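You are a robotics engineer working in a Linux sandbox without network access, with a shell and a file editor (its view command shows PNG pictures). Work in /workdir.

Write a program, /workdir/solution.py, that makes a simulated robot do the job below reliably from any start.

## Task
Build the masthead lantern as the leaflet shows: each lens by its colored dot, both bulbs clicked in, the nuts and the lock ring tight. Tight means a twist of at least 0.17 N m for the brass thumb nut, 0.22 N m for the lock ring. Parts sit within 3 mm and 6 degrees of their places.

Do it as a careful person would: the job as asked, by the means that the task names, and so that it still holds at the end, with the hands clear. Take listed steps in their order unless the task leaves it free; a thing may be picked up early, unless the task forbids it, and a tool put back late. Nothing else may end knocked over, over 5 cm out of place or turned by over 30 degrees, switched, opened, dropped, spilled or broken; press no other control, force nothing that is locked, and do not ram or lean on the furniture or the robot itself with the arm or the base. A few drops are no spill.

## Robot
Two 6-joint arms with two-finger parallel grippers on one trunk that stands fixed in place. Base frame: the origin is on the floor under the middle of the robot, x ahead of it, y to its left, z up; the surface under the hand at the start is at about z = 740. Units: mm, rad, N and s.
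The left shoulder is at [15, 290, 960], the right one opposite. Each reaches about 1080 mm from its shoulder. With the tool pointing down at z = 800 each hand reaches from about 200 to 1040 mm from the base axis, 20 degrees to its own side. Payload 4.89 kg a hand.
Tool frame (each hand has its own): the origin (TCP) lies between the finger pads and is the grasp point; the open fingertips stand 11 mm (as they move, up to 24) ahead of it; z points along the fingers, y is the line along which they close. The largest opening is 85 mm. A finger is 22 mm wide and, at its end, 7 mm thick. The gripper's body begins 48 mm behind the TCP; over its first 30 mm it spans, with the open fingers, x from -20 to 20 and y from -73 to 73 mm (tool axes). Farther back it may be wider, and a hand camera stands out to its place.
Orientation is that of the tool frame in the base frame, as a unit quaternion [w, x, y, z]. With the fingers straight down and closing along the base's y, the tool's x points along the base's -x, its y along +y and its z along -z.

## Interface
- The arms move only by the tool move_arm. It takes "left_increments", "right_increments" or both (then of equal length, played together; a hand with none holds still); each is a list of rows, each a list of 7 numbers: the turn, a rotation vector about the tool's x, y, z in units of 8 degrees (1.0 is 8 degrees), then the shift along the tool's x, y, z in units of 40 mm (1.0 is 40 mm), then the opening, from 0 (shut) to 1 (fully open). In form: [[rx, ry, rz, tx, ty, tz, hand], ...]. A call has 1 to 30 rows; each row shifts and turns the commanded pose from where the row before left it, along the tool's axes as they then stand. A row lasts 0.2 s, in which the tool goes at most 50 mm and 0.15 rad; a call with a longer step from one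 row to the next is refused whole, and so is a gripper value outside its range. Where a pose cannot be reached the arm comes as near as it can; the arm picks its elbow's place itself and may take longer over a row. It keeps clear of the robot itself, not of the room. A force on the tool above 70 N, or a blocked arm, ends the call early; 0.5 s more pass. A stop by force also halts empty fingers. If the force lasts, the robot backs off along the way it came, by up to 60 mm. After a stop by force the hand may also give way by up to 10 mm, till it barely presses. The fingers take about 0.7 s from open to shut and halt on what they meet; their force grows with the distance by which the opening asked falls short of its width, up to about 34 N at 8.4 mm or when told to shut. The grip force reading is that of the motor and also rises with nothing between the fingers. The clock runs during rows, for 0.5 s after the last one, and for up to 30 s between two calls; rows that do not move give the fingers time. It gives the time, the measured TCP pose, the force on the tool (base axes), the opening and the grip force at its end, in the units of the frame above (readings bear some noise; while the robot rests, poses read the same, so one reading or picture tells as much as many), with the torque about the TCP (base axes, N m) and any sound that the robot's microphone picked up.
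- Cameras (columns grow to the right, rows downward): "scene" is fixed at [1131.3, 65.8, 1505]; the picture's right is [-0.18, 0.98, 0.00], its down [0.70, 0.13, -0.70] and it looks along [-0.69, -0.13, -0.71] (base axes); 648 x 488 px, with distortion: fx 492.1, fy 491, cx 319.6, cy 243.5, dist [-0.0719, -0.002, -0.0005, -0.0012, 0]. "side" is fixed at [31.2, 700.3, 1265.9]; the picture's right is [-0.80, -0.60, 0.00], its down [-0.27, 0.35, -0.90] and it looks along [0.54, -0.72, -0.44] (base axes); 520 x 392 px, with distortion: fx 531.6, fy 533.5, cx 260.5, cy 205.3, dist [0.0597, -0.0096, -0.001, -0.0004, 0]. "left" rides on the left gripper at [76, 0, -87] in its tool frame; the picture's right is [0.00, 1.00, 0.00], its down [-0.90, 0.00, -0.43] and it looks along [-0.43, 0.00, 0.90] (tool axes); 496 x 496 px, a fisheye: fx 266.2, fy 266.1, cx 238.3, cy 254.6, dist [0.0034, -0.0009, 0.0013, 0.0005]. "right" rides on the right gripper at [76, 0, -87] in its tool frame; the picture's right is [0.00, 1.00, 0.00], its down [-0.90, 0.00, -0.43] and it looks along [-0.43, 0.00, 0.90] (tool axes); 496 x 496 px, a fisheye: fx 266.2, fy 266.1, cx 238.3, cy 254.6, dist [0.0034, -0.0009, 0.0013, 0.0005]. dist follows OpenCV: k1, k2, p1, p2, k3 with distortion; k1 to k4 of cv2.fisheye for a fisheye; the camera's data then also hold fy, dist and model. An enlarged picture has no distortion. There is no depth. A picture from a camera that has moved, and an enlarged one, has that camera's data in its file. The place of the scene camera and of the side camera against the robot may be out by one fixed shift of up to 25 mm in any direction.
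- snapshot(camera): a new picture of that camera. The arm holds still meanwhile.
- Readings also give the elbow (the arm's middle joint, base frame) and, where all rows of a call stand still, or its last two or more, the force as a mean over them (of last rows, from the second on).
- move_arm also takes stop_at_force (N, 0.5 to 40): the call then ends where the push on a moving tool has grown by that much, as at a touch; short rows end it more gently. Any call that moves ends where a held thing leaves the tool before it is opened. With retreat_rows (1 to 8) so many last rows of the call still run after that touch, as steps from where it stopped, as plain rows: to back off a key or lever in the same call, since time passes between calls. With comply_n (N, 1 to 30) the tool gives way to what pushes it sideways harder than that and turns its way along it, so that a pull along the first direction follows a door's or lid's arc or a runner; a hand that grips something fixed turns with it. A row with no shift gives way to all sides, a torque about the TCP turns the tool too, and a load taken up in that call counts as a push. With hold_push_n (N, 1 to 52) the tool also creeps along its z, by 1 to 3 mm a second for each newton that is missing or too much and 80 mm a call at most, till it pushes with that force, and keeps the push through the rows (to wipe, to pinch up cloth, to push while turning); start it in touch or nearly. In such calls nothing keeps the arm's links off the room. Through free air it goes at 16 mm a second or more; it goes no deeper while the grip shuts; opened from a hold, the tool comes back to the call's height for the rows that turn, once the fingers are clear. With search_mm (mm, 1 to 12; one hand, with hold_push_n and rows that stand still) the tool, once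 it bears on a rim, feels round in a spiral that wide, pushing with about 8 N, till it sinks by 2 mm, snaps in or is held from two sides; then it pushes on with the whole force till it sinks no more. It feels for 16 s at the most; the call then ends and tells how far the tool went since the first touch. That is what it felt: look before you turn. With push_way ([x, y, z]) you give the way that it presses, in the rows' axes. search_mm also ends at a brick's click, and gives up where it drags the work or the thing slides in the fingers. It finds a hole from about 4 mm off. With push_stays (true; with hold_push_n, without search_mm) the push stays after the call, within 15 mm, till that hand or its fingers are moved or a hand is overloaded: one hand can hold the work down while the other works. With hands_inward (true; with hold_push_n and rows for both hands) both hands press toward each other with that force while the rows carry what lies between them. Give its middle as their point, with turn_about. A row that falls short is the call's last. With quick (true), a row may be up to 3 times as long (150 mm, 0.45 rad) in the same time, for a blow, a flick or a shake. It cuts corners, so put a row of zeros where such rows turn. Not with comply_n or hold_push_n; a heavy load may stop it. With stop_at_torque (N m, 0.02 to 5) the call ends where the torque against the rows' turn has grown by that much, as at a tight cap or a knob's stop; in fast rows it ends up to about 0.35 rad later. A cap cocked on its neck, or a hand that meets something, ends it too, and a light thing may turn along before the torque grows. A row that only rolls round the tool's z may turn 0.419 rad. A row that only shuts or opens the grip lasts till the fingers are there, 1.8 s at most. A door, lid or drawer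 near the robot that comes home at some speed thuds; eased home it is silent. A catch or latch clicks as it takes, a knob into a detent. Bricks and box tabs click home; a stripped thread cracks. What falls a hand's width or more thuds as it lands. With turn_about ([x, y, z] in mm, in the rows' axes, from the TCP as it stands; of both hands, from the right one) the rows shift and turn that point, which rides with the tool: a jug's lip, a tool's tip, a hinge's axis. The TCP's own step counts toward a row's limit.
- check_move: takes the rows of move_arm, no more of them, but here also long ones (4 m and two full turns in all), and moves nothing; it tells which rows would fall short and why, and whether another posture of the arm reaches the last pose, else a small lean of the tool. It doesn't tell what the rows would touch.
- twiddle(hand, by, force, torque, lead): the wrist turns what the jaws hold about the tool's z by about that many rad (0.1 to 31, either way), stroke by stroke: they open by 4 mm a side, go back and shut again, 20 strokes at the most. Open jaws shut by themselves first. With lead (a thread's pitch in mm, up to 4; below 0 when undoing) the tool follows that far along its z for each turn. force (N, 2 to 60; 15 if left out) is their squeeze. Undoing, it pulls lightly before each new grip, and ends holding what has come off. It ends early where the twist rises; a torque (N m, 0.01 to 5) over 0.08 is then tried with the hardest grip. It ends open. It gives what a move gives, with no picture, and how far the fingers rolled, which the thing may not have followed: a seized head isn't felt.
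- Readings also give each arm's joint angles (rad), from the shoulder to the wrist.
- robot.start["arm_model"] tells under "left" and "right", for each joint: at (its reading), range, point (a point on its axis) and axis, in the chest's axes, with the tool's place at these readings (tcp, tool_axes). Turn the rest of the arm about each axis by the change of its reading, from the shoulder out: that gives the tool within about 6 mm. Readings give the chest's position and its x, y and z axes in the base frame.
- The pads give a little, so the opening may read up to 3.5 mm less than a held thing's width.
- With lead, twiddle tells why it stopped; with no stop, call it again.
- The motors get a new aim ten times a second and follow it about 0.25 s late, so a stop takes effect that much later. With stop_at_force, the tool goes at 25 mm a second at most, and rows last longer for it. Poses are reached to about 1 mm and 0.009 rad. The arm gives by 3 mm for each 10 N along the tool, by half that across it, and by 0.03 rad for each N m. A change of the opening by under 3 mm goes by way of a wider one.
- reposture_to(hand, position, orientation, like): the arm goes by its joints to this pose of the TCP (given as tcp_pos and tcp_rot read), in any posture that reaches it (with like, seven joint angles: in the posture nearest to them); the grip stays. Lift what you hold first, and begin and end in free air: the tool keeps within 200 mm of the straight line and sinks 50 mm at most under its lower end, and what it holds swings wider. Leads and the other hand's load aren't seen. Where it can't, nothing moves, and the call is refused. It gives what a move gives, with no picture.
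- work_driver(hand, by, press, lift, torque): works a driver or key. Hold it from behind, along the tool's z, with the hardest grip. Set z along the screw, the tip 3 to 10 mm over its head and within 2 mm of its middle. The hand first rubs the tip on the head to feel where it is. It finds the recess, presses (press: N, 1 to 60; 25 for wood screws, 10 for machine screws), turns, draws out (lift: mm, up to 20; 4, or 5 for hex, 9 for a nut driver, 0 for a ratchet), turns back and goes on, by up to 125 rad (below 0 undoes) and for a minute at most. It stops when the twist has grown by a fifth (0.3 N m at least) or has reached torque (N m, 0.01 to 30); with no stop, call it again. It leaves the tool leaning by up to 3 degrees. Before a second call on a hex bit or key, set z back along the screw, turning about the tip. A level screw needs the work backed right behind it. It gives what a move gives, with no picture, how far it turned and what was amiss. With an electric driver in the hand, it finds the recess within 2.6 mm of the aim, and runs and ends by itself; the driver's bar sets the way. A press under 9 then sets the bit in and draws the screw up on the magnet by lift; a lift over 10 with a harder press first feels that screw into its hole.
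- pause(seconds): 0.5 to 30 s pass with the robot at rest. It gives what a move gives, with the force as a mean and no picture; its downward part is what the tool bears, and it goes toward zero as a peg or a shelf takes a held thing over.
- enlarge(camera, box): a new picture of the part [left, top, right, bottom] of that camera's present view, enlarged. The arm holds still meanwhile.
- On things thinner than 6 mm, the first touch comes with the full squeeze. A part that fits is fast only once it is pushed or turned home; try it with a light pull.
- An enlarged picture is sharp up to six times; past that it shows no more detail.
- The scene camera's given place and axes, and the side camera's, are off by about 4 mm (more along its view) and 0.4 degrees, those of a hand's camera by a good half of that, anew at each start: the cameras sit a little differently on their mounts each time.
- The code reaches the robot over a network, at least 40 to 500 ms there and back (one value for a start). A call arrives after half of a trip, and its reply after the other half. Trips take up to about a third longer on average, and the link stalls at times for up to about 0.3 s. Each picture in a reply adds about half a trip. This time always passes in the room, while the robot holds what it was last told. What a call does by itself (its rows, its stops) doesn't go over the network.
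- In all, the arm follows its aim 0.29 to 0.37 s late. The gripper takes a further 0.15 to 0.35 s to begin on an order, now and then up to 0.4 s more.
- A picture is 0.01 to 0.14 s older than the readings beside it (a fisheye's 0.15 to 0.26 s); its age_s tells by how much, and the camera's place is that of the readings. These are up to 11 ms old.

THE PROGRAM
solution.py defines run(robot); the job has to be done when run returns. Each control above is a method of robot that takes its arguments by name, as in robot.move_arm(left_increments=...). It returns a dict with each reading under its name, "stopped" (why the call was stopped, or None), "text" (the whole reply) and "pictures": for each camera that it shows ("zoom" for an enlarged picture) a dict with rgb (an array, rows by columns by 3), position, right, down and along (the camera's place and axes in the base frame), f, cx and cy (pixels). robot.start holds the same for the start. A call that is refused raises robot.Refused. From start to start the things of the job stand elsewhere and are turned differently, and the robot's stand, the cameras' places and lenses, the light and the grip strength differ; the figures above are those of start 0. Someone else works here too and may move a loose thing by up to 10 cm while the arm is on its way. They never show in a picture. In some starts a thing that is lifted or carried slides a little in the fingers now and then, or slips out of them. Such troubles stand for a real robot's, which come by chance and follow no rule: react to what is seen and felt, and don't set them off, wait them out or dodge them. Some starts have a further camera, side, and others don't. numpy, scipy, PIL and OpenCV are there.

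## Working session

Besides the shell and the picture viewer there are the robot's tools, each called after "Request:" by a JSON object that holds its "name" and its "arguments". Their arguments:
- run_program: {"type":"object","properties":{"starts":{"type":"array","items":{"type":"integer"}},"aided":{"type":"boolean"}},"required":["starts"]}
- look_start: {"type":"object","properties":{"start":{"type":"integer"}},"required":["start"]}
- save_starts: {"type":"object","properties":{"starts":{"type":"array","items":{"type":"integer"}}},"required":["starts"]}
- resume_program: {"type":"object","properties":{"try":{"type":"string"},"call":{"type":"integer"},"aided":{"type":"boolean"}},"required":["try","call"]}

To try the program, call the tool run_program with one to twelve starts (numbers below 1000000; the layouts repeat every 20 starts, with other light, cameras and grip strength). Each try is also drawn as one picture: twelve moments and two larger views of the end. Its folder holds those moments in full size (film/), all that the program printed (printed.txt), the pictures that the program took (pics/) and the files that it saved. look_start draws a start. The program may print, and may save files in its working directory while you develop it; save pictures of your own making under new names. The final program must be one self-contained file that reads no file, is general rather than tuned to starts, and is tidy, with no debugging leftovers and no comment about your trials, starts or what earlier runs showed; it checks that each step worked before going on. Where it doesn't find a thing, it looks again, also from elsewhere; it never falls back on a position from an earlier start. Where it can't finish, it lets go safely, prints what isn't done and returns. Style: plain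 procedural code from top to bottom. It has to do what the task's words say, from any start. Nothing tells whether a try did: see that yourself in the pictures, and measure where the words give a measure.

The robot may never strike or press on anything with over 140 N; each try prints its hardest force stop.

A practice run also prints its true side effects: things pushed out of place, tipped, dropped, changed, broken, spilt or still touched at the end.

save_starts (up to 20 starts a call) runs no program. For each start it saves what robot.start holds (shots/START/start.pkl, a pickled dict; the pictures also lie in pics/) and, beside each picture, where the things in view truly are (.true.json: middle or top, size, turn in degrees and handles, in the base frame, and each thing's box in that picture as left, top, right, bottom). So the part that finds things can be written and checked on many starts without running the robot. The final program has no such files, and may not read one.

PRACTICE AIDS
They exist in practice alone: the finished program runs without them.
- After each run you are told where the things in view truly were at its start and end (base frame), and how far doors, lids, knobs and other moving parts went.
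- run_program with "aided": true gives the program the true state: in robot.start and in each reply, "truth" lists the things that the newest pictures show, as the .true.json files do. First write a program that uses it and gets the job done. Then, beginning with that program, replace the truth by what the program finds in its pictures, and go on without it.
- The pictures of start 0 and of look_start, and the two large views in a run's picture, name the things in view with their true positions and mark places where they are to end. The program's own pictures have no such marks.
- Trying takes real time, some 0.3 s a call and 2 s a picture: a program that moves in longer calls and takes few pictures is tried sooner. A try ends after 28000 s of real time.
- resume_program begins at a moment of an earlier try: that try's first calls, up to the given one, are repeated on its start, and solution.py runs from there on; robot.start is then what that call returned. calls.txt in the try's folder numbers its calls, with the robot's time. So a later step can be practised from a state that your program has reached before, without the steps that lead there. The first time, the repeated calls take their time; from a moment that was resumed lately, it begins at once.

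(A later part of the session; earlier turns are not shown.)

View /workdir/tmp/a.png

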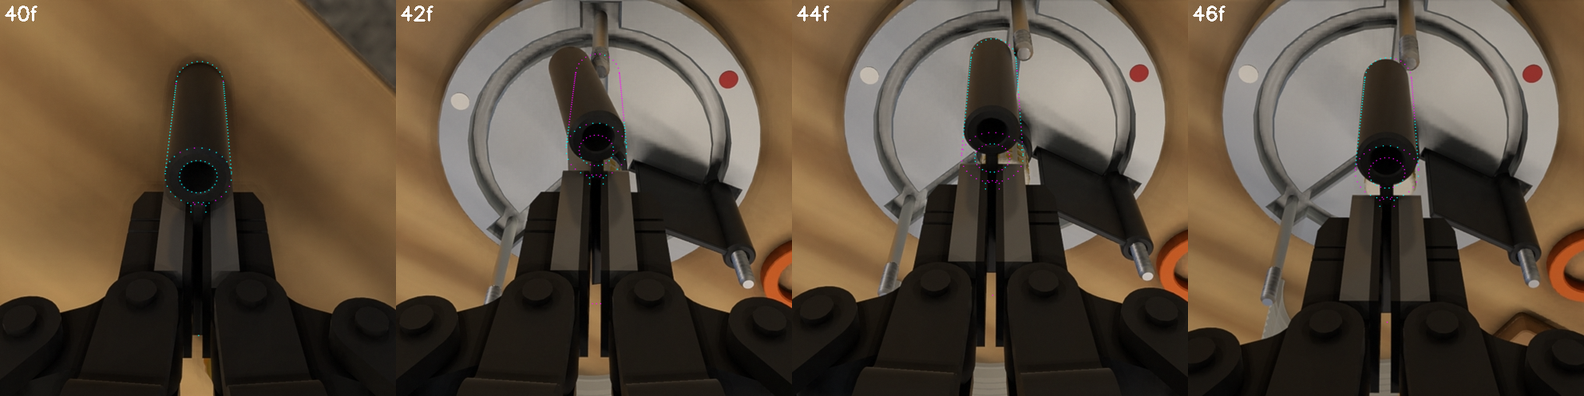

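```bash
cd /workdir && ./lg 020_start52 2 'servo/move|measure|VIEW|track_lantern' | awk '/PRINT/{n++} n>=1' | grep -vE "pick_up (l|r)|insert/insert l|set_opening|line_up/travel" | head -64 | cut -c1-140
```

```text
PRINT Setback: the screen does not go down on its seat.
194 t366 put_down/travel l [369.7 107.1 852.1] y41.5 w 2.7 
195 t369 put_down l [368.8 105.9 813.8] y42.0 w 2.7 
196 t374 put_down/press l [369.1 106. 806.9] y42.0 F [-0.9, -0.4, 1.8] w 2.7 
197 t376 put_down/press l [369.1 105.9 806.9] y42.0 F [0.0, -0.3, 0.6] w 2.7 
199 t380 put_down/release l [367.2 104.4 841.3] y42.0 w 13.9 
200 t383 look_down/travel l [444.6 105.8 924.9] y0.1 w 13.9 
 SIGHT screen 1 0.64 [368. 105.] err [0.2 -0.2 -0.]
203 t388 pick_up/travel l [370.5 106.2 847.] y42.1 w 13.9 
207 t394 close_on/approach l [370.8 107.3 793.7] y42.1 w 13.9 
 FIT pick_up/check_hold screen q0.88 [355.1 92.5 740.] y42.1 d [-0.1 -0.3 0.] err [0.4 -0.4 0.] tilt 0.1/0
 FIT line_up/check_hold screen q0.92 [684. 191.2 831.7] y-146.8 d [-0.2 -0. -0.7] err [-0. 0.5 -1.2] tilt 0.3/0
219 t411 insert/approach l [665.5 178.8 876.4] y-146.8 w 2.5 
221 t419 insert/insert/press l [666.5 178.6 866.9] y-146.8 F [-1.7, 0.5, 4.1] w 2.5 
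222 t426 insert/insert/press l [666.7 178.7 866.8] y-146.8 F [-0.9, 0.0, 5.4] w 2.5 
 FIT line_up/check_hold screen q0.94 [683.2 189.7 831.5] y-146.8 d [-0.1 0.1 0.2] err [-0.8 -0.2 -0.4] tilt 0.2/0
230 t434 insert/approach l [665.9 178.5 876.1] y-146.8 w 2.5 
232 t443 insert/insert/press l [666.9 178.2 867.1] y-146.8 F [-1.2, 0.3, 4.6] w 2.5 
233 t449 insert/insert/press l [667. 178.1 867.] y-146.8 F [-0.8, 0.0, 5.3] w 2.5 
 FIT line_up/check_hold screen q0.93 [683.7 191.3 831.9] y-146.6 d [0. 0.1 0.] err [-0.4 0.3 -0.2] tilt 0.2/0
242 t470 insert/approach l [666.4 179.4 876.] y-146.6 w 2.5 
244 t479 insert/insert/press l [666.1 178.6 866.9] y-146.5 F [-0.8, 0.1, 5.2] w 2.5 
245 t485 insert/insert/press l [666.2 178.6 866.9] y-146.5 F [0.0, -0.2, 6.0] w 2.5 
PRINT Setback: the screen does not go down on its seat.
248 t506 put_down/travel l [371. 107.4 840.6] y41.9 w 2.5 
249 t508 put_down l [371. 108.2 798.9] y41.9 w 2.5 
250 t513 put_down/press l [371.3 108. 789.9] y41.9 F [-0.1, -0.1, 2.3] w 2.5 
252 t516 put_down/release l [370.9 107.9 823.7] y41.9 w 13.9 
253 t519 look_down/travel l [444. 104.7 925.5] y0.2 w 13.9 
 SIGHT screen 1 0.62 [369. 106.] err [-0.4 -0.2 -0.]
256 t524 pick_up/travel l [371.3 107.1 847.9] y41.9 w 13.9 
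260 t530 close_on/approach l [371. 108. 793.7] y41.9 w 13.9 
 FIT pick_up/check_hold screen q0.86 [354.9 93.2 740.] y41.9 d [-0.1 -0.3 0.] err [-0.6 -0.7 0.] tilt 0.1/0
 FIT line_up/check_hold screen q0.91 [683.2 189.1 832.2] y-147.1 d [-0.4 -0.1 -0.5] err [-0.7 0.5 -0.6] tilt 0.6/0
274 t550 insert/approach l [666.7 178.3 875.6] y-146.6 w 2.4 
276 t558 insert/insert/press l [666.5 178.4 867.4] y-146.6 F [-1.7, -0.1, 7.3] w 2.4 
277 t565 insert/insert/press l [666.5 178.5 867.4] y-146.6 F [-0.6, 0.3, 4.0] w 2.4 
 FIT line_up/check_hold screen q0.93 [683.4 189.9 830.9] y-147.1 d [-0.1 0. -0.2] err [-0.6 0.2 -1.] tilt 0.2/0
285 t573 insert/approach l [666.5 178.8 876.1] y-146.6 w 2.4 
288 t582 insert/insert/press l [666.1 178.5 867.4] y-146.8 F [0.5, -1.5, 3.5] w 2.4 
289 t589 insert/insert/press l [666.5 178.8 867.4] y-147.3 F [-0.1, -1.0, 3.8] w 2.4 
 FIT line_up/check_hold screen q0.94 [683.2 190.8 832.2] y-147.1 d [0. 0. 0.1] err [0.1 -0. -0.8] tilt 0.2/1
298 t609 insert/approach l [665.8 177.9 876.7] y-146.6 w 2.4 
303 t621 insert/insert/press l [666.6 178.8 867.2] y-147.4 F [-0.7, 0.0, 4.2] w 2.4 
304 t628 insert/insert/press l [666.8 178.8 867.2] y-147.4 F [0.8, -0.5, 4.7] w 2.4 
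PRINT Setback: the screen does not go down on its seat.
307 t648 put_down/travel l [370.5 108.7 840.5] y41.9 w 2.4 
308 t650 put_down l [370.3 107.4 800.5] y41.8 w 2.4 
309 t655 put_down/press l [370.7 106.5 790.2] y41.8 F [0.6, 0.1, 2.4] w 2.4 
311 t659 put_down/release l [370.2 106.9 823.5] y41.8 w 14.2 
312 t662 look_down/travel l [444.7 105. 925.3] y0.1 w 14.2 
 SIGHT screen 1 0.64 [368. 104.] err [0. 0.2 -0.]
315 t666 pick_up/travel l [370.2 107.3 847.9] y41.6 w 14.2 
319 t672 close_on/approach l [370.9 105. 792.9] y41.6 w 14.2 
 FIT pick_up/check_hold screen q0.88 [355. 92. 740.1] y41.6 d [0.4 0.1 -0.] err [-0.6 0.1 0.] tilt 0.4/0
 MOVED light screen [369.0, 104.0, 779.0] -138.0 -> [421.0, 118.0, 764.0] -172.0 0
PRINT Setback: the screen slipped out of the fingers.
326 t684 look_down/travel l [443. 104.9 925.] y0.2 w 0.0 
 SIGHT screen 1 
 SIGHT screen 1 0.43 [421. 118.] err [-0.4 -0.1 0.]
331 t689 look_down/travel l [496.5 117.6 924.4] y0.2 w 0.0 
 SIGHT screen 1 0.60 [421. 118.] err [-0.2 -0.1 -0.]
334 t693 pick_up/travel l [424.3 118.5 848.5] y7.7 w 14.2 
338 t699 close_on/approach l [423. 117.2 793.2] y7.7 w 14.2 
```

```bash
cd /workdir; ls; wc -l dev/src/*.py; cat dev/src/a_shapes.py dev/src/b_fit.py
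```

```text
data
dev
lg
pics
py
runs
shots
sm
solution.py
start0
sv
tmp
  217 dev/src/a_shapes.py
  145 dev/src/b_fit.py
  161 dev/src/c_find.py
  185 dev/src/d_move.py
  523 dev/src/e_task.py
 1231 total
"""Builds the masthead lantern with two arms and their hand cameras.

Lengths are in mm and angles in rad. A pose is a 4 x 4 matrix. A part's own frame has its
origin in its foot and its z pointing to its top.
"""
from collections import namedtuple
from functools import cache
from types import SimpleNamespace

import cv2
import numpy as np
from numpy import pi, radians
from numpy.linalg import inv, norm
from scipy.fft import fft2, ifft2, next_fast_len
from scipy.ndimage import gaussian_filter1d, white_tophat
from scipy.optimize import least_squares
from scipy.spatial.transform import Rotation

# ---------------------------------------------------------------- poses


def shift(x=0.0, y=0.0, z=0.0):
    pose = np.eye(4)
    pose[:3, 3] = x, y, z
    return pose


def turn(x=0.0, y=0.0, z=0.0):
    pose = np.eye(4)
    pose[:3, :3] = cv2.Rodrigues(np.array([x, y, z], float))[0]
    return pose


def twist(six):
    return shift(*six[3:]) @ turn(*six[:3])


def aligning(goals, directions):
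    """The turn that lays the first direction on its goal and the second as near as it can."""
    frames = []
    for first, second in (goals, directions):
        axes = np.array([first, np.cross(first, second), np.cross(first, np.cross(first, second))], float)
        frames.append(axes / norm(axes, axis=1, keepdims=True))
    pose = np.eye(4)
    pose[:3, :3] = frames[0].T @ frames[1]
    return pose


def rotvec(pose):
    return Rotation.from_matrix(pose[:3, :3]).as_rotvec()


def apply(pose, points):
    return np.asarray(points) @ pose[:3, :3].T + pose[:3, 3]


def wrap(angle):
    return (angle + pi) % (2 * pi) - pi


def yaw_of(pose):
    return np.arctan2(-pose[0, 1], pose[1, 1])


def tilt_of(pose):
    return np.arccos(np.clip(pose[2, 2], -1, 1))


def is_lying(pose):
    return tilt_of(pose) > 0.5


def apart(a, b):
    return norm(a[:3, 3] - b[:3, 3])


# ---------------------------------------------------------------- shapes

# A solid is a piece of a tube about z. Its axis lies `out` from the origin in the direction
# `angle`, and it spans `span` to either side of that direction. With no height it is a marking.
Solid = namedtuple("Solid", "inner outer low high out angle span", defaults=(0.0, 0.0, pi))


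def slab(near, far, half, low, high, angle=0.0):
    """A box, made as a narrow piece of a very wide tube."""
    wide = 1e4
    return Solid(wide + near, wide + far, low, high, -wide, angle, half / wide)


TABLE = 740.0
STUD_CIRCLE = 60.4
STUD_ANGLES = radians([0, 112.5, -112.5])
DOT_ANGLES = {"red lens": radians(56.25), "green lens": radians(-56.25), "white lens": pi}
SHAPES = {
    "base": [Solid(0, 71.2, 0, 20.8), Solid(49.7, 58.3, 20.8, 20.8), Solid(9, 12, 20.8, 33.5),
             *[Solid(0, 2.3, 62, 77.5, STUD_CIRCLE, angle) for angle in STUD_ANGLES],
             *[Solid(0, 4, 21, 21, 64.5, angle) for angle in DOT_ANGLES.values()],
             *[Solid(0, 3, 14, 62, STUD_CIRCLE, angle) for angle in STUD_ANGLES],
             *[slab(58, 68.2, 8.2, 20.8, 20.8, angle) for angle in STUD_ANGLES]],
    "stud": [Solid(0, 2.3, 62, 77.5)],
    "wide bulb": [Solid(0, 9.5, 15.5, 34.3), Solid(0, 7.2, 0.5, 15.5)],
    "screen": [Solid(3.7, 6.5, 0, 48), slab(6, 42.5, 1.5, 0, 48)],
    "red lens": [Solid(51.6, 56.5, 0, 47.6, -54, 0, radians(49))],
    "green lens": [Solid(51.6, 56.5, 0, 47.6, -54, 0, radians(49))],
    "white lens": [Solid(51.6, 56.5, 0, 47.6, -54, 0, radians(60.3))],
    "deck": [Solid(0, 70, 0, 5), Solid(0, 24.2, 5, 29.5), Solid(5.8, 15.2, 29.5, 44.2),
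             *[Solid(0, 4, 5, 5, STUD_CIRCLE, angle) for angle in STUD_ANGLES]],
    "nut": [Solid(3.85, 11.2, 0, 16)],
    "slim bulb": [Solid(0, 8, 18.5, 36.5), Solid(0, 5.1, 1, 18.5)],
    "seal": [Solid(16.2, 23.7, 0, 8)],
    "dome": [Solid(0, 19.5, 33, 38.3), Solid(0, 21.1, 4.2, 33), Solid(0, 24, 0, 4.2)],
    "lock ring": [Solid(21.8, 28.9, 20, 22.6), Solid(25.5, 28.9, 0, 20)],
}


def along_lens(angle):
    """A step along a lens's arc."""
    return shift(-54) @ turn(z=angle) @ shift(54)


def tip_ahead(opening):
    """How far the fingertips stand ahead of the TCP."""
    return 24 - 0.924 * (57 - np.sqrt(57 ** 2 - (opening / 2 - 5) ** 2))


def fingers(opening):
    half, tip, solids = opening / 2, tip_ahead(opening), []
    for side in (pi / 2, -pi / 2):
        solids += [slab(half, half + 8, 11.5, tip - 38, tip + 0.5, side),
                   slab(half + 3, half + 16, 14, tip - 50, tip - 18, side),
                   slab(half / 2 + 2, half / 2 + 52, 20, -80, tip - 44, side)]
    return solids


def hand_shape(opening):
    return [*fingers(opening), slab(-60, 100, 38, -150, -62)]


def solid_points(solid, radius, angle, z):
    radius, angle, z = np.broadcast_arrays(radius, angle + solid.angle, z)
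    return np.stack([solid.out * np.cos(solid.angle) + radius * np.cos(angle),
                     solid.out * np.sin(solid.angle) + radius * np.sin(angle), z], -1)


@cache
def cross_sections(solid):
    """The four corners of the solid's cross-section at steps along its span."""
    angles = np.linspace(-solid.span, solid.span, int(solid.span / 0.15) + 2)
    radii, heights = np.array([solid.inner, solid.outer] * 2), np.repeat([solid.low, solid.high], 2)
    return solid_points(solid, radii, angles[:, None], heights)


CORNERS = {name: np.vstack([cross_sections(solid).reshape(-1, 3) for solid in shape])
           for name, shape in SHAPES.items()}


def middle_of(name, pose):
    return apply(pose, (CORNERS[name].min(0) + CORNERS[name].max(0)) / 2)


@cache
def radius_of(name):
    return norm(CORNERS[name] - middle_of(name, shift()), axis=1).max()


def upside_down(name):
    return shift(z=2 * middle_of(name, shift())[2]) @ turn(x=pi)


def heights_of(name, pose):
    """The heights of the part's lowest and highest point."""
    heights = apply(pose, CORNERS[name])[:, 2]
    return heights.min(), heights.max()


def outside(shape, points):
    """About how far each point lies outside the shape; below zero inside it."""
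    x, y, z = np.moveaxis(points, -1, 0)
    least = np.full(z.shape, np.inf)
    for solid in shape:
        if solid.high > solid.low:
            cos, sin = np.cos(solid.angle), np.sin(solid.angle)
            ahead, aside = x * cos + y * sin - solid.out, y * cos - x * sin
            radius = np.sqrt(ahead ** 2 + aside ** 2)
            gap = np.maximum(radius - solid.outer, np.maximum(solid.low - z, z - solid.high))
            if solid.inner:
                gap = np.maximum(gap, solid.inner - radius)
            if solid.span < pi:
                gap = np.maximum(gap, abs(aside) * np.cos(solid.span) - ahead * np.sin(solid.span))
            least = np.minimum(least, gap)
    return least


def edge_points(shape, eye, spacing=1.5):
    """Points along the edges and the outline that a shape shows to an eye, and their directions."""
    lines = []
    for solid in shape:
        radii = {solid.inner, solid.outer} - {0}
        heights = {solid.low, solid.high}
        upward = np.linspace(solid.low, solid.high, int((solid.high - solid.low) / spacing) + 1)
        for radius in radii:
            count = max(int(2 * solid.span * radius / spacing), int(8 * solid.span)) + 2
            lines += [solid_points(solid, radius, np.linspace(-solid.span, solid.span, count), z) for z in heights]
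        if solid.span < pi:
            across = np.linspace(solid.inner, solid.outer, int((solid.outer - solid.inner) / spacing) + 1)
            for end in (-solid.span, solid.span):
                lines += [solid_points(solid, across, end, z) for z in heights]
                lines += [solid_points(solid, radius, end, upward) for radius in radii]
        x, y, _ = eye - solid_points(solid, 0, 0, 0)
        graze = np.arccos(min(1, solid.outer / max(np.hypot(x, y), 1e-6)))
        for angle in wrap(np.arctan2(y, x) - solid.angle + np.array([graze, -graze])):
            if graze and abs(angle) < solid.span:
                lines.append(solid_points(solid, solid.outer, angle, upward))
    return (np.vstack([(line[1:] + line[:-1]) / 2 for line in lines]),
            np.vstack([line[1:] - line[:-1] for line in lines]))


# ---------------------------------------------------------------- fitting shapes to pictures

# A view is a dict: the picture (rgb), the camera's pose (eye) and lens (f, centre), the hand
# that took it and that hand's pose (tool) and opening.


def project(view, points):
    seen = apply(inv(view["eye"]), points)
    return seen[..., :2] / np.maximum(seen[..., 2:], 1) * view["f"] + view["centre"]


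def sample(image, pixels):
    pixels = pixels.astype(np.float32)
    return cv2.remap(image, pixels[..., 0], pixels[..., 1], cv2.INTER_LINEAR, borderMode=cv2.BORDER_REPLICATE)


def in_picture(view, pixels):
    return ((pixels > 2) & (pixels < np.array(view["rgb"].shape[1::-1]) - 3)).all(-1)


def visible_edges(name, pose, view, others):
    """The part's edge points that neither it, the hand nor the others (shape, pose) hide."""
    eye = apply(inv(pose), view["eye"][:3, 3])
    points, directions = edge_points(SHAPES[name], eye)
    keep = np.flatnonzero(in_picture(view, project(view, apply(pose, points))))
    screens = [(SHAPES[name], pose, -0.15), *[(shape, at, 0.5) for shape, at in others],
               (fingers(view["opening"]), view["tool"], 0.7)]
    steps = np.r_[0.6, 1.3, np.arange(2, 20, 1.5), np.arange(20, 80, 3)]
    for shape, at, margin in screens:
        rays = eye - points[keep]
        lengths = norm(rays, axis=1, keepdims=True)
        start = np.maximum(lengths - 140, 0) if at is view["tool"] else 0
        along = points[keep, None] + rays[:, None] * ((start + steps) / lengths)[..., None]
        keep = keep[(outside(shape, apply(inv(at) @ pose, along)) > margin).all(1)]
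    return points[keep], directions[keep]


def match_edges(view, pose, points, directions, reach):
    """For each edge point: the likeliest edge pixel within reach, the normal (mm per pixel), a weight."""
    if not len(points):
        return np.zeros((0, 2)), np.zeros((0, 2)), np.zeros(0)
    world = apply(pose, points)
    pixels = project(view, world)
    along = project(view, apply(pose, points + 0.1 * directions)) - pixels
    stretch = norm(along, axis=1) + 1e-9
    along /= stretch[:, None]
    normal = along[:, ::-1] * [1, -1]
    scale = view["f"] / apply(inv(view["eye"]), world)[:, 2]
    window = np.maximum(reach * scale, 2.0)[:, None]
    offsets = np.arange(-np.ceil(window.max()) - 2, np.ceil(window.max()) + 3)
    across = pixels[:, None] + normal[:, None] * offsets[:, None]
    profile = sum(sample(view["smooth"], across + side * along[:, None]) for side in (-1.5, 0, 1.5)) / 3
    slope = norm(np.gradient(profile, axis=1), axis=2)
    sideways = norm(sample(view["smooth"], across + along[:, None])
                    - sample(view["smooth"], across - along[:, None]), axis=2) / 2
    contrast = np.maximum(slope - sideways, 0) / (profile.mean(2) + 25)
    before, here, after = slope[:, :-2], slope[:, 1:-1], slope[:, 2:]
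    peaks = contrast[:, 1:-1] * ((here > before) & (here >= after) & (abs(offsets[1:-1]) <= window))
    best = np.arange(len(points)), (np.sqrt(peaks) * np.exp(-(offsets[1:-1] / window) ** 2)).argmax(1)
    bend = np.minimum(before[best] - 2 * here[best] + after[best], -1e-6)
    found = offsets[1:-1][best[1]] + np.clip((before[best] - after[best]) / (2 * bend), -0.5, 0.5)
    weight = np.clip((peaks[best] - 0.015) / 0.04, 0, 1)
    return pixels + normal * found[:, None], normal / scale[:, None], weight


def misfit(view, pose, points, match):
    pixels, normal, _ = match
    return ((project(view, apply(pose, points)) - pixels) * normal).sum(1)


def fit(name, guess, views, doubt, reach=3.0, others=(), about=None):
    """Refines a pose on the edges in the views; gives it and the share of its edges that show.

    `doubt` is how far the guess may be off, about and along the axes of `about` (if left out,
    the room's axes at the part's middle).
    """
    about = shift(*middle_of(name, guess)) if about is None else about
    within = inv(about) @ guess
    six, doubt = np.zeros(6), np.maximum(doubt, 1e-5)
    nudges = np.diag([1e-4] * 3 + [1e-2] * 3)
    for step, window in enumerate(np.r_[np.geomspace(reach, 0.8, 6), 0.8]):
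        poses = [about @ twist(six + nudge) @ within for nudge in [0, *nudges]]
        if step % 4 == 0:
            edges = [visible_edges(name, poses[0], view, others) for view in views]
        matches = [match_edges(view, poses[0], *edge, window) for view, edge in zip(views, edges)]
        strength = np.concatenate([match[2] for match in matches])
        if len(strength) < 12:
            return guess, 0.0
        error, *nudged = [np.concatenate([misfit(view, pose, edge[0], match)
                                          for view, edge, match in zip(views, edges, matches)]) for pose in poses]
        slopes = (nudged - error).T / nudges.diagonal()
        for _ in range(4):
            weight = 5 * strength / (1 + (error / (0.35 * window)) ** 2)
            change = np.linalg.solve(slopes.T * weight @ slopes + np.diag(doubt ** -2),
                                     -slopes.T @ (weight * error) - six / doubt ** 2)
            six, error = six + change, error + slopes @ change
    return about @ twist(six) @ within, float(np.mean(strength * np.exp(-(error / 0.7) ** 2)))


def best_fit(name, guesses, *arguments, enough=0.85):
    """The best of the fits from several guesses; an earlier guess wins a near tie."""
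    best = fit(name, guesses[0], *arguments)
    for guess in guesses[1:]:
        if best[1] < enough:
            best = max(best, fit(name, guess, *arguments), key=lambda result: result[1] + 0.03 * (result is best))
    return best


def near(name, pose):
    """The pose and those for which it is easily mistaken."""
    if is_lying(pose):
        middle = shift(*middle_of(name, pose))
        turns = [turn(z=quarter * pi / 2) for quarter in range(4)] + [turn(*pi * pose[:3, 2])]
        return [middle @ change @ inv(middle) @ pose for change in turns]
    if name in DOT_ANGLES:
        return [pose @ along_lens(angle) for angle in (0, 0.1, -0.1, 0.2, -0.2)]
    return [pose] + [shift(3 * np.cos(angle), 3 * np.sin(angle)) @ pose for angle in np.arange(6) * pi / 3]


NOMINAL_MOUNT = shift(76, 0, -87) @ turn(y=radians(-25.5)) @ turn(z=pi / 2)


def fit_mount(views, base):
    """The camera's true pose on its hand, and the base's pose, from views of the base."""
    sightings = []
    for view in views:
        pose, found = fit("base", base, [view], [0, 0, 0.1, 5, 5, 5], 9)
        points, directions = visible_edges("base", pose, view, ())
        pixels, normal, weight = match_edges(view, pose, points, directions, 0.8)
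        on_dot = points[:, 2] == 21
        if found > 0.4:
            sightings.append((view, points, (pixels, normal, weight * np.where(on_dot, 3, 0.3))))
    if len(sightings) < len(views) - 1:
        return None

    def errors(x):
        mount, pose = NOMINAL_MOUNT @ twist(x[:6]), base @ twist([0, 0, *x[6:], 0])
        return np.concatenate([x[:6] / [0.003, 0.003, 0.003, 2, 2, 3]] + [
            misfit({**view, "eye": view["tool"] @ mount}, pose, points, match) * np.sqrt(match[2])
            for view, points, match in sightings])

    x = least_squares(errors, np.zeros(9), loss="soft_l1", f_scale=0.3, x_scale="jac").x
    return NOMINAL_MOUNT @ twist(x[:6]), base @ twist([0, 0, *x[6:], 0])
```

```bash
cd /workdir; cat dev/src/c_find.py dev/src/d_move.py
```

```text
# ---------------------------------------------------------------- finding parts by colour and outline

COLOUR = {"base": "pale", "wide bulb": "bulb", "screen": "dark", "red lens": "red", "green lens": "green",
          "white lens": "pale", "deck": "dark", "nut": "brass", "slim bulb": "bulb", "seal": "orange",
          "dome": "pale", "lock ring": "pale"}
MIRRORING_SIDES = ("base", "lock ring", "wide bulb", "slim bulb")

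# The ring in which a part's coloured marks lie, and the direction of each colour.
MARKS = {"base": (Solid(61, 68, 21, 21), {"red": DOT_ANGLES["red lens"], "green": DOT_ANGLES["green lens"]}),
         "deck": (Solid(41, 49, 5, 5), {"white": 0})}


def ramp(value, zero, one):
    return np.clip((value - zero) / (one - zero), 0, 1)


def best_first(matches):
    return sorted(matches, key=lambda match: -match[0])


def colours(view):
    """How well each pixel matches each colour, judged against the table's wood in the same picture."""
    if "colours" not in view:
        red, green, blue = np.moveaxis(np.log(view["smooth"] + 4), 2, 0)
        tones = np.stack([red - green, green - blue, green], -1)
        woody = (abs(tones[..., 0] - 0.26) < 0.2) & (abs(tones[..., 1] - 0.47) < 0.25) & (green > 3.5)
        wood = np.median(tones[woody], 0) if woody.any() else np.float32([0.25, 0.4, 4.6])
        ruddy, yellow, light = np.moveaxis(tones - wood, 2, 0)
        grey = ramp(yellow, -0.12, -0.25) * ramp(abs(ruddy - 0.55 * yellow), 0.25, 0.12)
        pale = grey * ramp(light, -0.65, -0.35)
        brass = ramp(yellow, 0.2, 0.4) * ramp(ruddy - 0.35 * yellow, 0.05, -0.1) * ramp(ruddy, -0.45, -0.3)
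        dark = ramp(light - 0.35 * grey, -0.4, -0.85) * ramp(abs(ruddy), 0.55, 0.4) * ramp(yellow, 0.4, 0.15)
        wood = ramp(np.hypot(ruddy, yellow), 0.24, 0.16) * ramp(light, -0.8, -0.5)
        view["colours"] = {
            "wood": wood, "bare": wood * ramp(np.hypot(*np.gradient(light)), 0.06, 0.03),
            "red": ramp(ruddy, 0.1, 0.35) * ramp(yellow, 0.1, -0.05),
            "green": ramp(ruddy, -0.25, -0.4) * ramp(ruddy - 0.55 * yellow, -0.1, -0.25),
            "orange": ramp(ruddy, 0.28, 0.42) * ramp(yellow, 0.05, 0.2) * ramp(ruddy - 0.5 * yellow, 0, 0.12),
            "pale": pale, "brass": brass, "bulb": np.maximum(pale, 0.5 * brass), "dark": dark,
            "white": view["smooth"].min(2) / 255}
    return view["colours"]


def from_above(view, image, centre, half, height=TABLE):
    """The image laid on a level plane, at a pixel a mm: rows along x, columns along y."""
    steps = np.arange(-half, half + 1)
    x, y = np.meshgrid(centre[0] + steps, centre[1] + steps, indexing="ij")
    pixels = project(view, np.stack([x, y, np.full(x.shape, height)], -1))
    return sample(image, pixels) * in_picture(view, pixels)


@cache
def resting_poses(name):
    """For each way in which the part can rest (standing first): its poses, turned all round."""
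    standing = [turn(z=angle) for angle in np.linspace(0, 2 * pi, 64, endpoint=False)]
    if name == "screen":
        rests = [standing, [pose @ turn(y=0.12) @ turn(x=pi / 2) for pose in standing]]
    elif name in DOT_ANGLES:
        rests = [standing] + [[pose @ turn(y=side) for pose in standing[:32]] for side in (pi / 2, -pi / 2)]
    elif name in ("base", "deck", "seal"):
        rests = [standing[:1]]
    else:
        rests = [standing[:1], [pose @ turn(y=pi / 2) for pose in standing]]
    return [[shift(*-middle_of(name, pose)[:2], -heights_of(name, pose)[0]) @ pose for pose in poses]
            for poses in rests]


def silhouette(shape, pose, eye, centre, half, height):
    """What the shape covers of a level plane as seen from the eye, drawn as from_above does."""
    drawing = np.zeros((2 * half + 1, 2 * half + 1), np.uint8)
    for solid in shape:
        rays = apply(pose, cross_sections(solid)) - eye
        spots = eye[:2] + rays[..., :2] * (height - eye[2]) / rays[..., 2:] - centre + half
        spots = np.round(16 * spots[..., ::-1]).astype(np.int32)
        is_hollow = 10 < solid.inner < 100
        for piece in [spots[i:i + 2] for i in range(len(spots) - 1)] if is_hollow else [spots]:
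            cv2.fillConvexPoly(drawing, cv2.convexHull(piece.reshape(-1, 2)), 1, shift=4)
    return drawing


def match_outline(name, view, poses, centre, slack, ground=TABLE):
    """The best of the resting poses at its best place within `slack` of the centre, as (score, pose)."""
    half, height = int(1.25 * radius_of(name)) + 6, ground + middle_of(name, poses[0])[2]
    own, wood, bare = (from_above(view, colours(view)[colour], centre, half + slack, height)
                       for colour in (COLOUR[name], "wood", "bare"))
    busy = np.maximum(own, 0.6 * (1 - wood))
    shows_top = name in MIRRORING_SIDES and not is_lying(poses[0])
    if name in MIRRORING_SIDES and not shows_top:
        own = np.maximum(own, 0.8 * (1 - bare))
    # One complex correlation gives the own colour within the outline less the clutter just outside it.
    size = [next_fast_len(len(own))] * 2
    spectrum, matches = fft2(np.complex64(own + 1j * busy), size), []
    for pose in poses:
        pose = shift(*centre, ground) @ pose
        seen_so = pose, view["eye"][:3, 3], centre, half, height
        body = silhouette(SHAPES[name], *seen_so)
        fringe = cv2.dilate(body, cv2.getStructuringElement(cv2.MORPH_ELLIPSE, (7, 7))) - body
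        if shows_top:
            body = silhouette([SHAPES[name][0]._replace(low=SHAPES[name][0].high)], *seen_so)
        pattern = body * np.complex64(1 / (body.sum() + 1)) - fringe * np.complex64(1j / (fringe.sum() + 1))
        scores = ifft2(spectrum * fft2(pattern, size).conj()).real[:2 * slack + 1, :2 * slack + 1]
        row, column = np.unravel_index(scores.argmax(), scores.shape)
        matches.append((scores.max(), shift(row - slack, column - slack) @ pose))
    return best_first(matches)[0]


def turned_by_marks(name, pose, view):
    """The pose turned as the base's dots or the deck's triangle show."""
    ring, marks = MARKS[name]
    angles, profile = radians(np.arange(0, 360, 0.25)), 0
    for colour, angle in marks.items():
        points = solid_points(ring, np.arange(ring.inner, ring.outer)[:, None], angles + angle, ring.high)
        profile += sample(colours(view)[colour], project(view, apply(pose, points))).mean(0)
    bumps = gaussian_filter1d(white_tophat(profile, 56, mode="wrap"), 12, mode="wrap")
    return pose @ turn(z=angles[bumps.argmax()])


def patches(name, view):
    """The middles of the patches of the part's colour that lie on the table."""
    table = np.zeros(view["rgb"].shape[:2], np.float32)
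    plain = cv2.findNonZero(cv2.erode(np.uint8(colours(view)["wood"] > 0.9), np.ones((7, 7))))
    if plain is not None:
        cv2.fillConvexPoly(table, cv2.convexHull(plain), 1)
    size, half = int(1.4 * radius_of(name)), int(1.1 * view["radius"])
    own, wood = (from_above(view, colours(view)[colour] * table, view["aim"], half, TABLE + 15)
                 for colour in (COLOUR[name], "wood"))
    crowd = cv2.GaussianBlur(own, (0, 0), size / 4) * ramp(cv2.blur(wood, (2 * size, 2 * size)), 0.3, 0.7)
    for _ in range(16):
        _, peak, _, (column, row) = cv2.minMaxLoc(crowd)
        if peak < 0.06:
            return
        cv2.circle(crowd, (column, row), int(0.65 * size) + 3, 0, -1)
        yield view["aim"][:2] + [row - half, column - half]


def distinct(name, matches):
    """The matches (score, pose), best first, without those that lie on a better one."""
    kept = []
    for score, pose in best_first(matches):
        gaps = [norm((middle_of(name, pose) - middle_of(name, other))[:2]) for _, other in kept]
        if score > 0.12 and min(gaps, default=np.inf) > 12 + 0.3 * radius_of(name):
            kept.append((score, pose))
    return kept


def sightings(name, views):
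    """Places where the part may be, as (score, pose), best first."""
    size, rough, checked = radius_of(name), [], []
    for view in views:
        centres = list(patches(name, view))
        for poses in resting_poses(name):
            matches = [match_outline(name, view, poses[::4], centre, int(0.9 * size)) for centre in centres]
            rough += [(*match, view, poses) for match in distinct(name, matches)]
    for _, pose, view, poses in best_first(rough)[:7 + 3 * len(views)]:
        for tried, slack in ((poses[::2], int(0.4 * size)), (poses, 5)):
            score, pose = match_outline(name, view, tried, middle_of(name, pose)[:2], slack)
        pose, shown = fit(name, pose, [view], [0, 0, 0.1, 3, 3, 0], 3.5)
        checked.append((score * (shown + 0.1), pose))
    return distinct(name, checked)


# ---------------------------------------------------------------- moving and looking

DOWN = np.diag([-1.0, 1, -1, 1])
SIDE = {"left": 1, "right": -1}
OTHER = {"left": "right", "right": "left"}
CLEAR = TABLE + 185  # at this height an empty hand passes over the finished lantern
TOUCH = 6  # N
WRIST = [0, 0, -200]  # in the tool's frame

job = SimpleNamespace()  # what is known of the robot and the work; run() sets it up


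class Setback(Exception):
    """A step did not work out and may be tried again."""


def ask(control, **arguments):
    job.reply = {**job.reply, **getattr(job.robot, control)(**arguments)}
    job.clicked = job.clicked or "snap" in job.reply["text"]
    return job.reply


def tool(hand):
    pose = shift(*job.reply[f"{hand}_tcp_pos"])
    pose[:3, :3] = Rotation.from_quat(np.roll(job.reply[f"{hand}_tcp_rot"], -1)).as_matrix()
    return pose


def opening(hand):
    return job.reply[f"{hand}_width"]


def strain(hand, spot):
    """0 in the middle of the ring that the hand reaches pointing down, 1 at the ring's edges."""
    return abs(np.hypot(spot[0] - 60, spot[1] - 420 * SIDE[hand]) - 600) / 310


def middle_yaw(hand, pose):
    """The tool's yaw at this place with the last joint in the middle of its range."""
    x, y = pose[0, 3] - 60, pose[1, 3] - 420 * SIDE[hand]
    return np.arctan2(y, x) + SIDE[hand] * np.arcsin(133 / max(np.hypot(x, y), 133))


def wrist_angle(hand, pose):
    return wrap(yaw_of(pose) - middle_yaw(hand, pose))


def steps_along(hand, way, step):
    """Poses a row apart along the way, turning so that the wrist stays within its range."""
    poses = way[:1]
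    for start, goal in zip(way, way[1:]):
        first, last = (middle_yaw(hand, pose) + wrist_angle(hand, pose) for pose in (start, goal))
        lean = rotvec(inv(start) @ turn(z=first - last) @ goal)
        count = int(max(apart(start, goal) / step, (abs(last - first) + norm(lean)) / 0.145)) + 1
        for share in np.arange(1, count + 1) / count:
            pose = turn(z=share * (last - first)) @ start @ turn(*share * lean)
            pose[:3, 3] = (1 - share) * start[:3, 3] + share * goal[:3, 3]
            poses.append(pose)
    return poses


def play(hand, changes, **options):
    """Plays changes of the tool's pose as rows; gives why they were stopped, or None."""
    rows = [np.r_[rotvec(change) / radians(8), change[:3, 3] / 40, job.opening[hand] / 85].tolist()
            for change in changes]
    for first in range(0, len(rows), 30):
        stopped = ask("move_arm", **{f"{hand}_increments": rows[first:first + 30]}, **options)["stopped"]
        if hand in job.holds and opening(hand) < job.holds[hand].width / 2:
            raise Setback(f"the {job.holds.pop(hand).name} slipped out of the fingers")
        if stopped:
            return stopped
    return None


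def move(hand, way, step=40, **options):
    poses = steps_along(hand, [tool(hand), *way], step)
    return play(hand, [inv(a) @ b for a, b in zip(poses, poses[1:])] + [shift()], **options)


def lifted(hand, pose):
    """The pose, raised if need be so that the hand and its load pass over the parts and the lantern."""
    height = CLEAR
    if hand in job.holds:
        hold = job.holds[hand]
        gap = norm(pose[:2, 3] - job.lantern[:2, 3]) - 72 - radius_of(hold.name)
        foot = TABLE + 74 + (lantern_height() - 60) * ramp(gap, 70, 15)
        height = foot + pose[2, 3] - heights_of(hold.name, pose @ hold.pose)[0]
    return shift(z=max(0, height - pose[2, 3])) @ pose


def travel(hand, goal):
    """Goes up, across and down. Long ways sideways keep near the robot, away from the leaflet."""
    way = [tool(hand), goal]
    near, far = sorted(way, key=lambda pose: pose[0, 3])
    back = far[0, 3] - max(near[0, 3], 600)
    if back > 30 and abs(far[1, 3] - near[1, 3]) > 200 and min(near[2, 3], far[2, 3]) < 1000:
        way.insert(1, shift(-back) @ far)
    way = [lifted(hand, pose) for pose in steps_along(hand, [lifted(hand, pose) for pose in way], 36)]
    if stopped := move(hand, [*way, goal], 45):
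        raise Setback(f"the {hand} arm was stopped: {stopped}")


def servo(hand, goal, point=(0, 0, 0), tolerance=0.4):
    """Corrects the hand until a point that rides with the tool is where the goal puts it."""
    for attempt in range(12):
        now = tool(hand)
        error = apply(goal, point) - apply(now, point)
        is_askew = attempt < 3 and norm(rotvec(inv(now) @ goal)) > 0.008
        if norm(error * [1, 1, 0.6]) < tolerance + 0.04 * attempt and not is_askew:
            return
        share = 1 if norm(error) > 1.5 else 0.75
        if move(hand, [goal if is_askew else shift(*share * error) @ now], 3, stop_at_force=TOUCH):
            break
    raise Setback(f"the {hand} hand did not get to its place")


def approach(hand, goal, point=(0, 0, 0), tolerance=0.4):
    """Goes straight to the goal, slowly and ready to stop at a touch."""
    if move(hand, [goal @ shift(z=-3)], 5, stop_at_force=TOUCH):
        raise Setback(f"something is in the way of the {hand} hand")
    servo(hand, goal, point, tolerance)


def press(hand, force, distance, **options):
    """Lets the hand sink straight down, by about that distance at most, until it bears with the force."""
    lowest = tool(hand)[2, 3] - distance
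    for _ in range(6):
        before = tool(hand)
        rows = int(np.clip((before[2, 3] - lowest) / (0.35 * force) + 5, 7, 30))
        stopped = play(hand, [shift()] * rows, hold_push_n=force, push_way=(-before[2, :3]).tolist(), **options)
        height, bears = tool(hand)[2, 3], job.reply[f"{hand}_ft_force"][2] > 0.6 * force
        if stopped or options or before[2, 3] - height < 1 or height < lowest + (2 if bears else -6):
            return


def set_opening(hand, millimetres):
    job.opening[hand] = millimetres
    play(hand, [shift()] * 2)


def park(hand):
    if hand in job.at_work:
        travel(hand, shift(420, 50 + 550 * SIDE[hand], 1000) @ DOWN)
        job.at_work.remove(hand)


def use(hand):
    park(OTHER[hand])
    job.at_work.add(hand)


def look(hand, aim, radius):
    """An enlarged view from the hand's camera of all within the radius about the aim."""
    ask("pause", seconds=0.5)  # a picture is older than the readings, so the arm has to be at rest
    lens = job.robot.start["pictures"][hand]
    x, y, z = apply(inv(tool(hand) @ job.mount[hand]), aim)
    aside = max(np.hypot(x, y), 1e-6)
    middle = np.array([x, y]) * lens["f"] * np.arctan2(aside, z) / aside + [lens["cx"], lens["cy"]]
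    size = min(lens["rgb"].shape[:2])
    half = min(lens["f"] * np.arctan2(radius, norm([x, y, z])), size / 2)
    middle = np.clip(middle, half, size - half)
    box = np.r_[middle - half, middle + half].astype(int).tolist()
    zoom = ask("enlarge", camera=hand, box=box)["pictures"]["zoom"]
    return {"rgb": zoom["rgb"], "smooth": cv2.GaussianBlur(np.float32(zoom["rgb"]), (0, 0), 0.8),
            "eye": tool(hand) @ job.mount[hand], "f": zoom["f"], "centre": np.array([zoom["cx"], zoom["cy"]]),
            "tool": tool(hand), "opening": opening(hand), "aim": np.array(aim), "radius": radius}


def look_down(hand, spot, radius, height=CLEAR):
    """A view from straight above a spot on the table."""
    use(hand)
    travel(hand, shift(spot[0] + NOMINAL_MOUNT[0, 3], spot[1], height) @ DOWN)
    return look(hand, [*spot[:2], TABLE], radius)


def survey(ahead, aside, radius):
    """Views of the whole table, each hand going out and back over its own half."""
    views = []
    for hand in sorted(SIDE, key=lambda hand: hand not in job.at_work):
        for row, y in enumerate(aside):
            for x in ahead[::-1] if row % 2 else ahead:
                views.append(look_down(hand, (x, 110 + SIDE[hand] * y), radius, 1070))
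    return views
```

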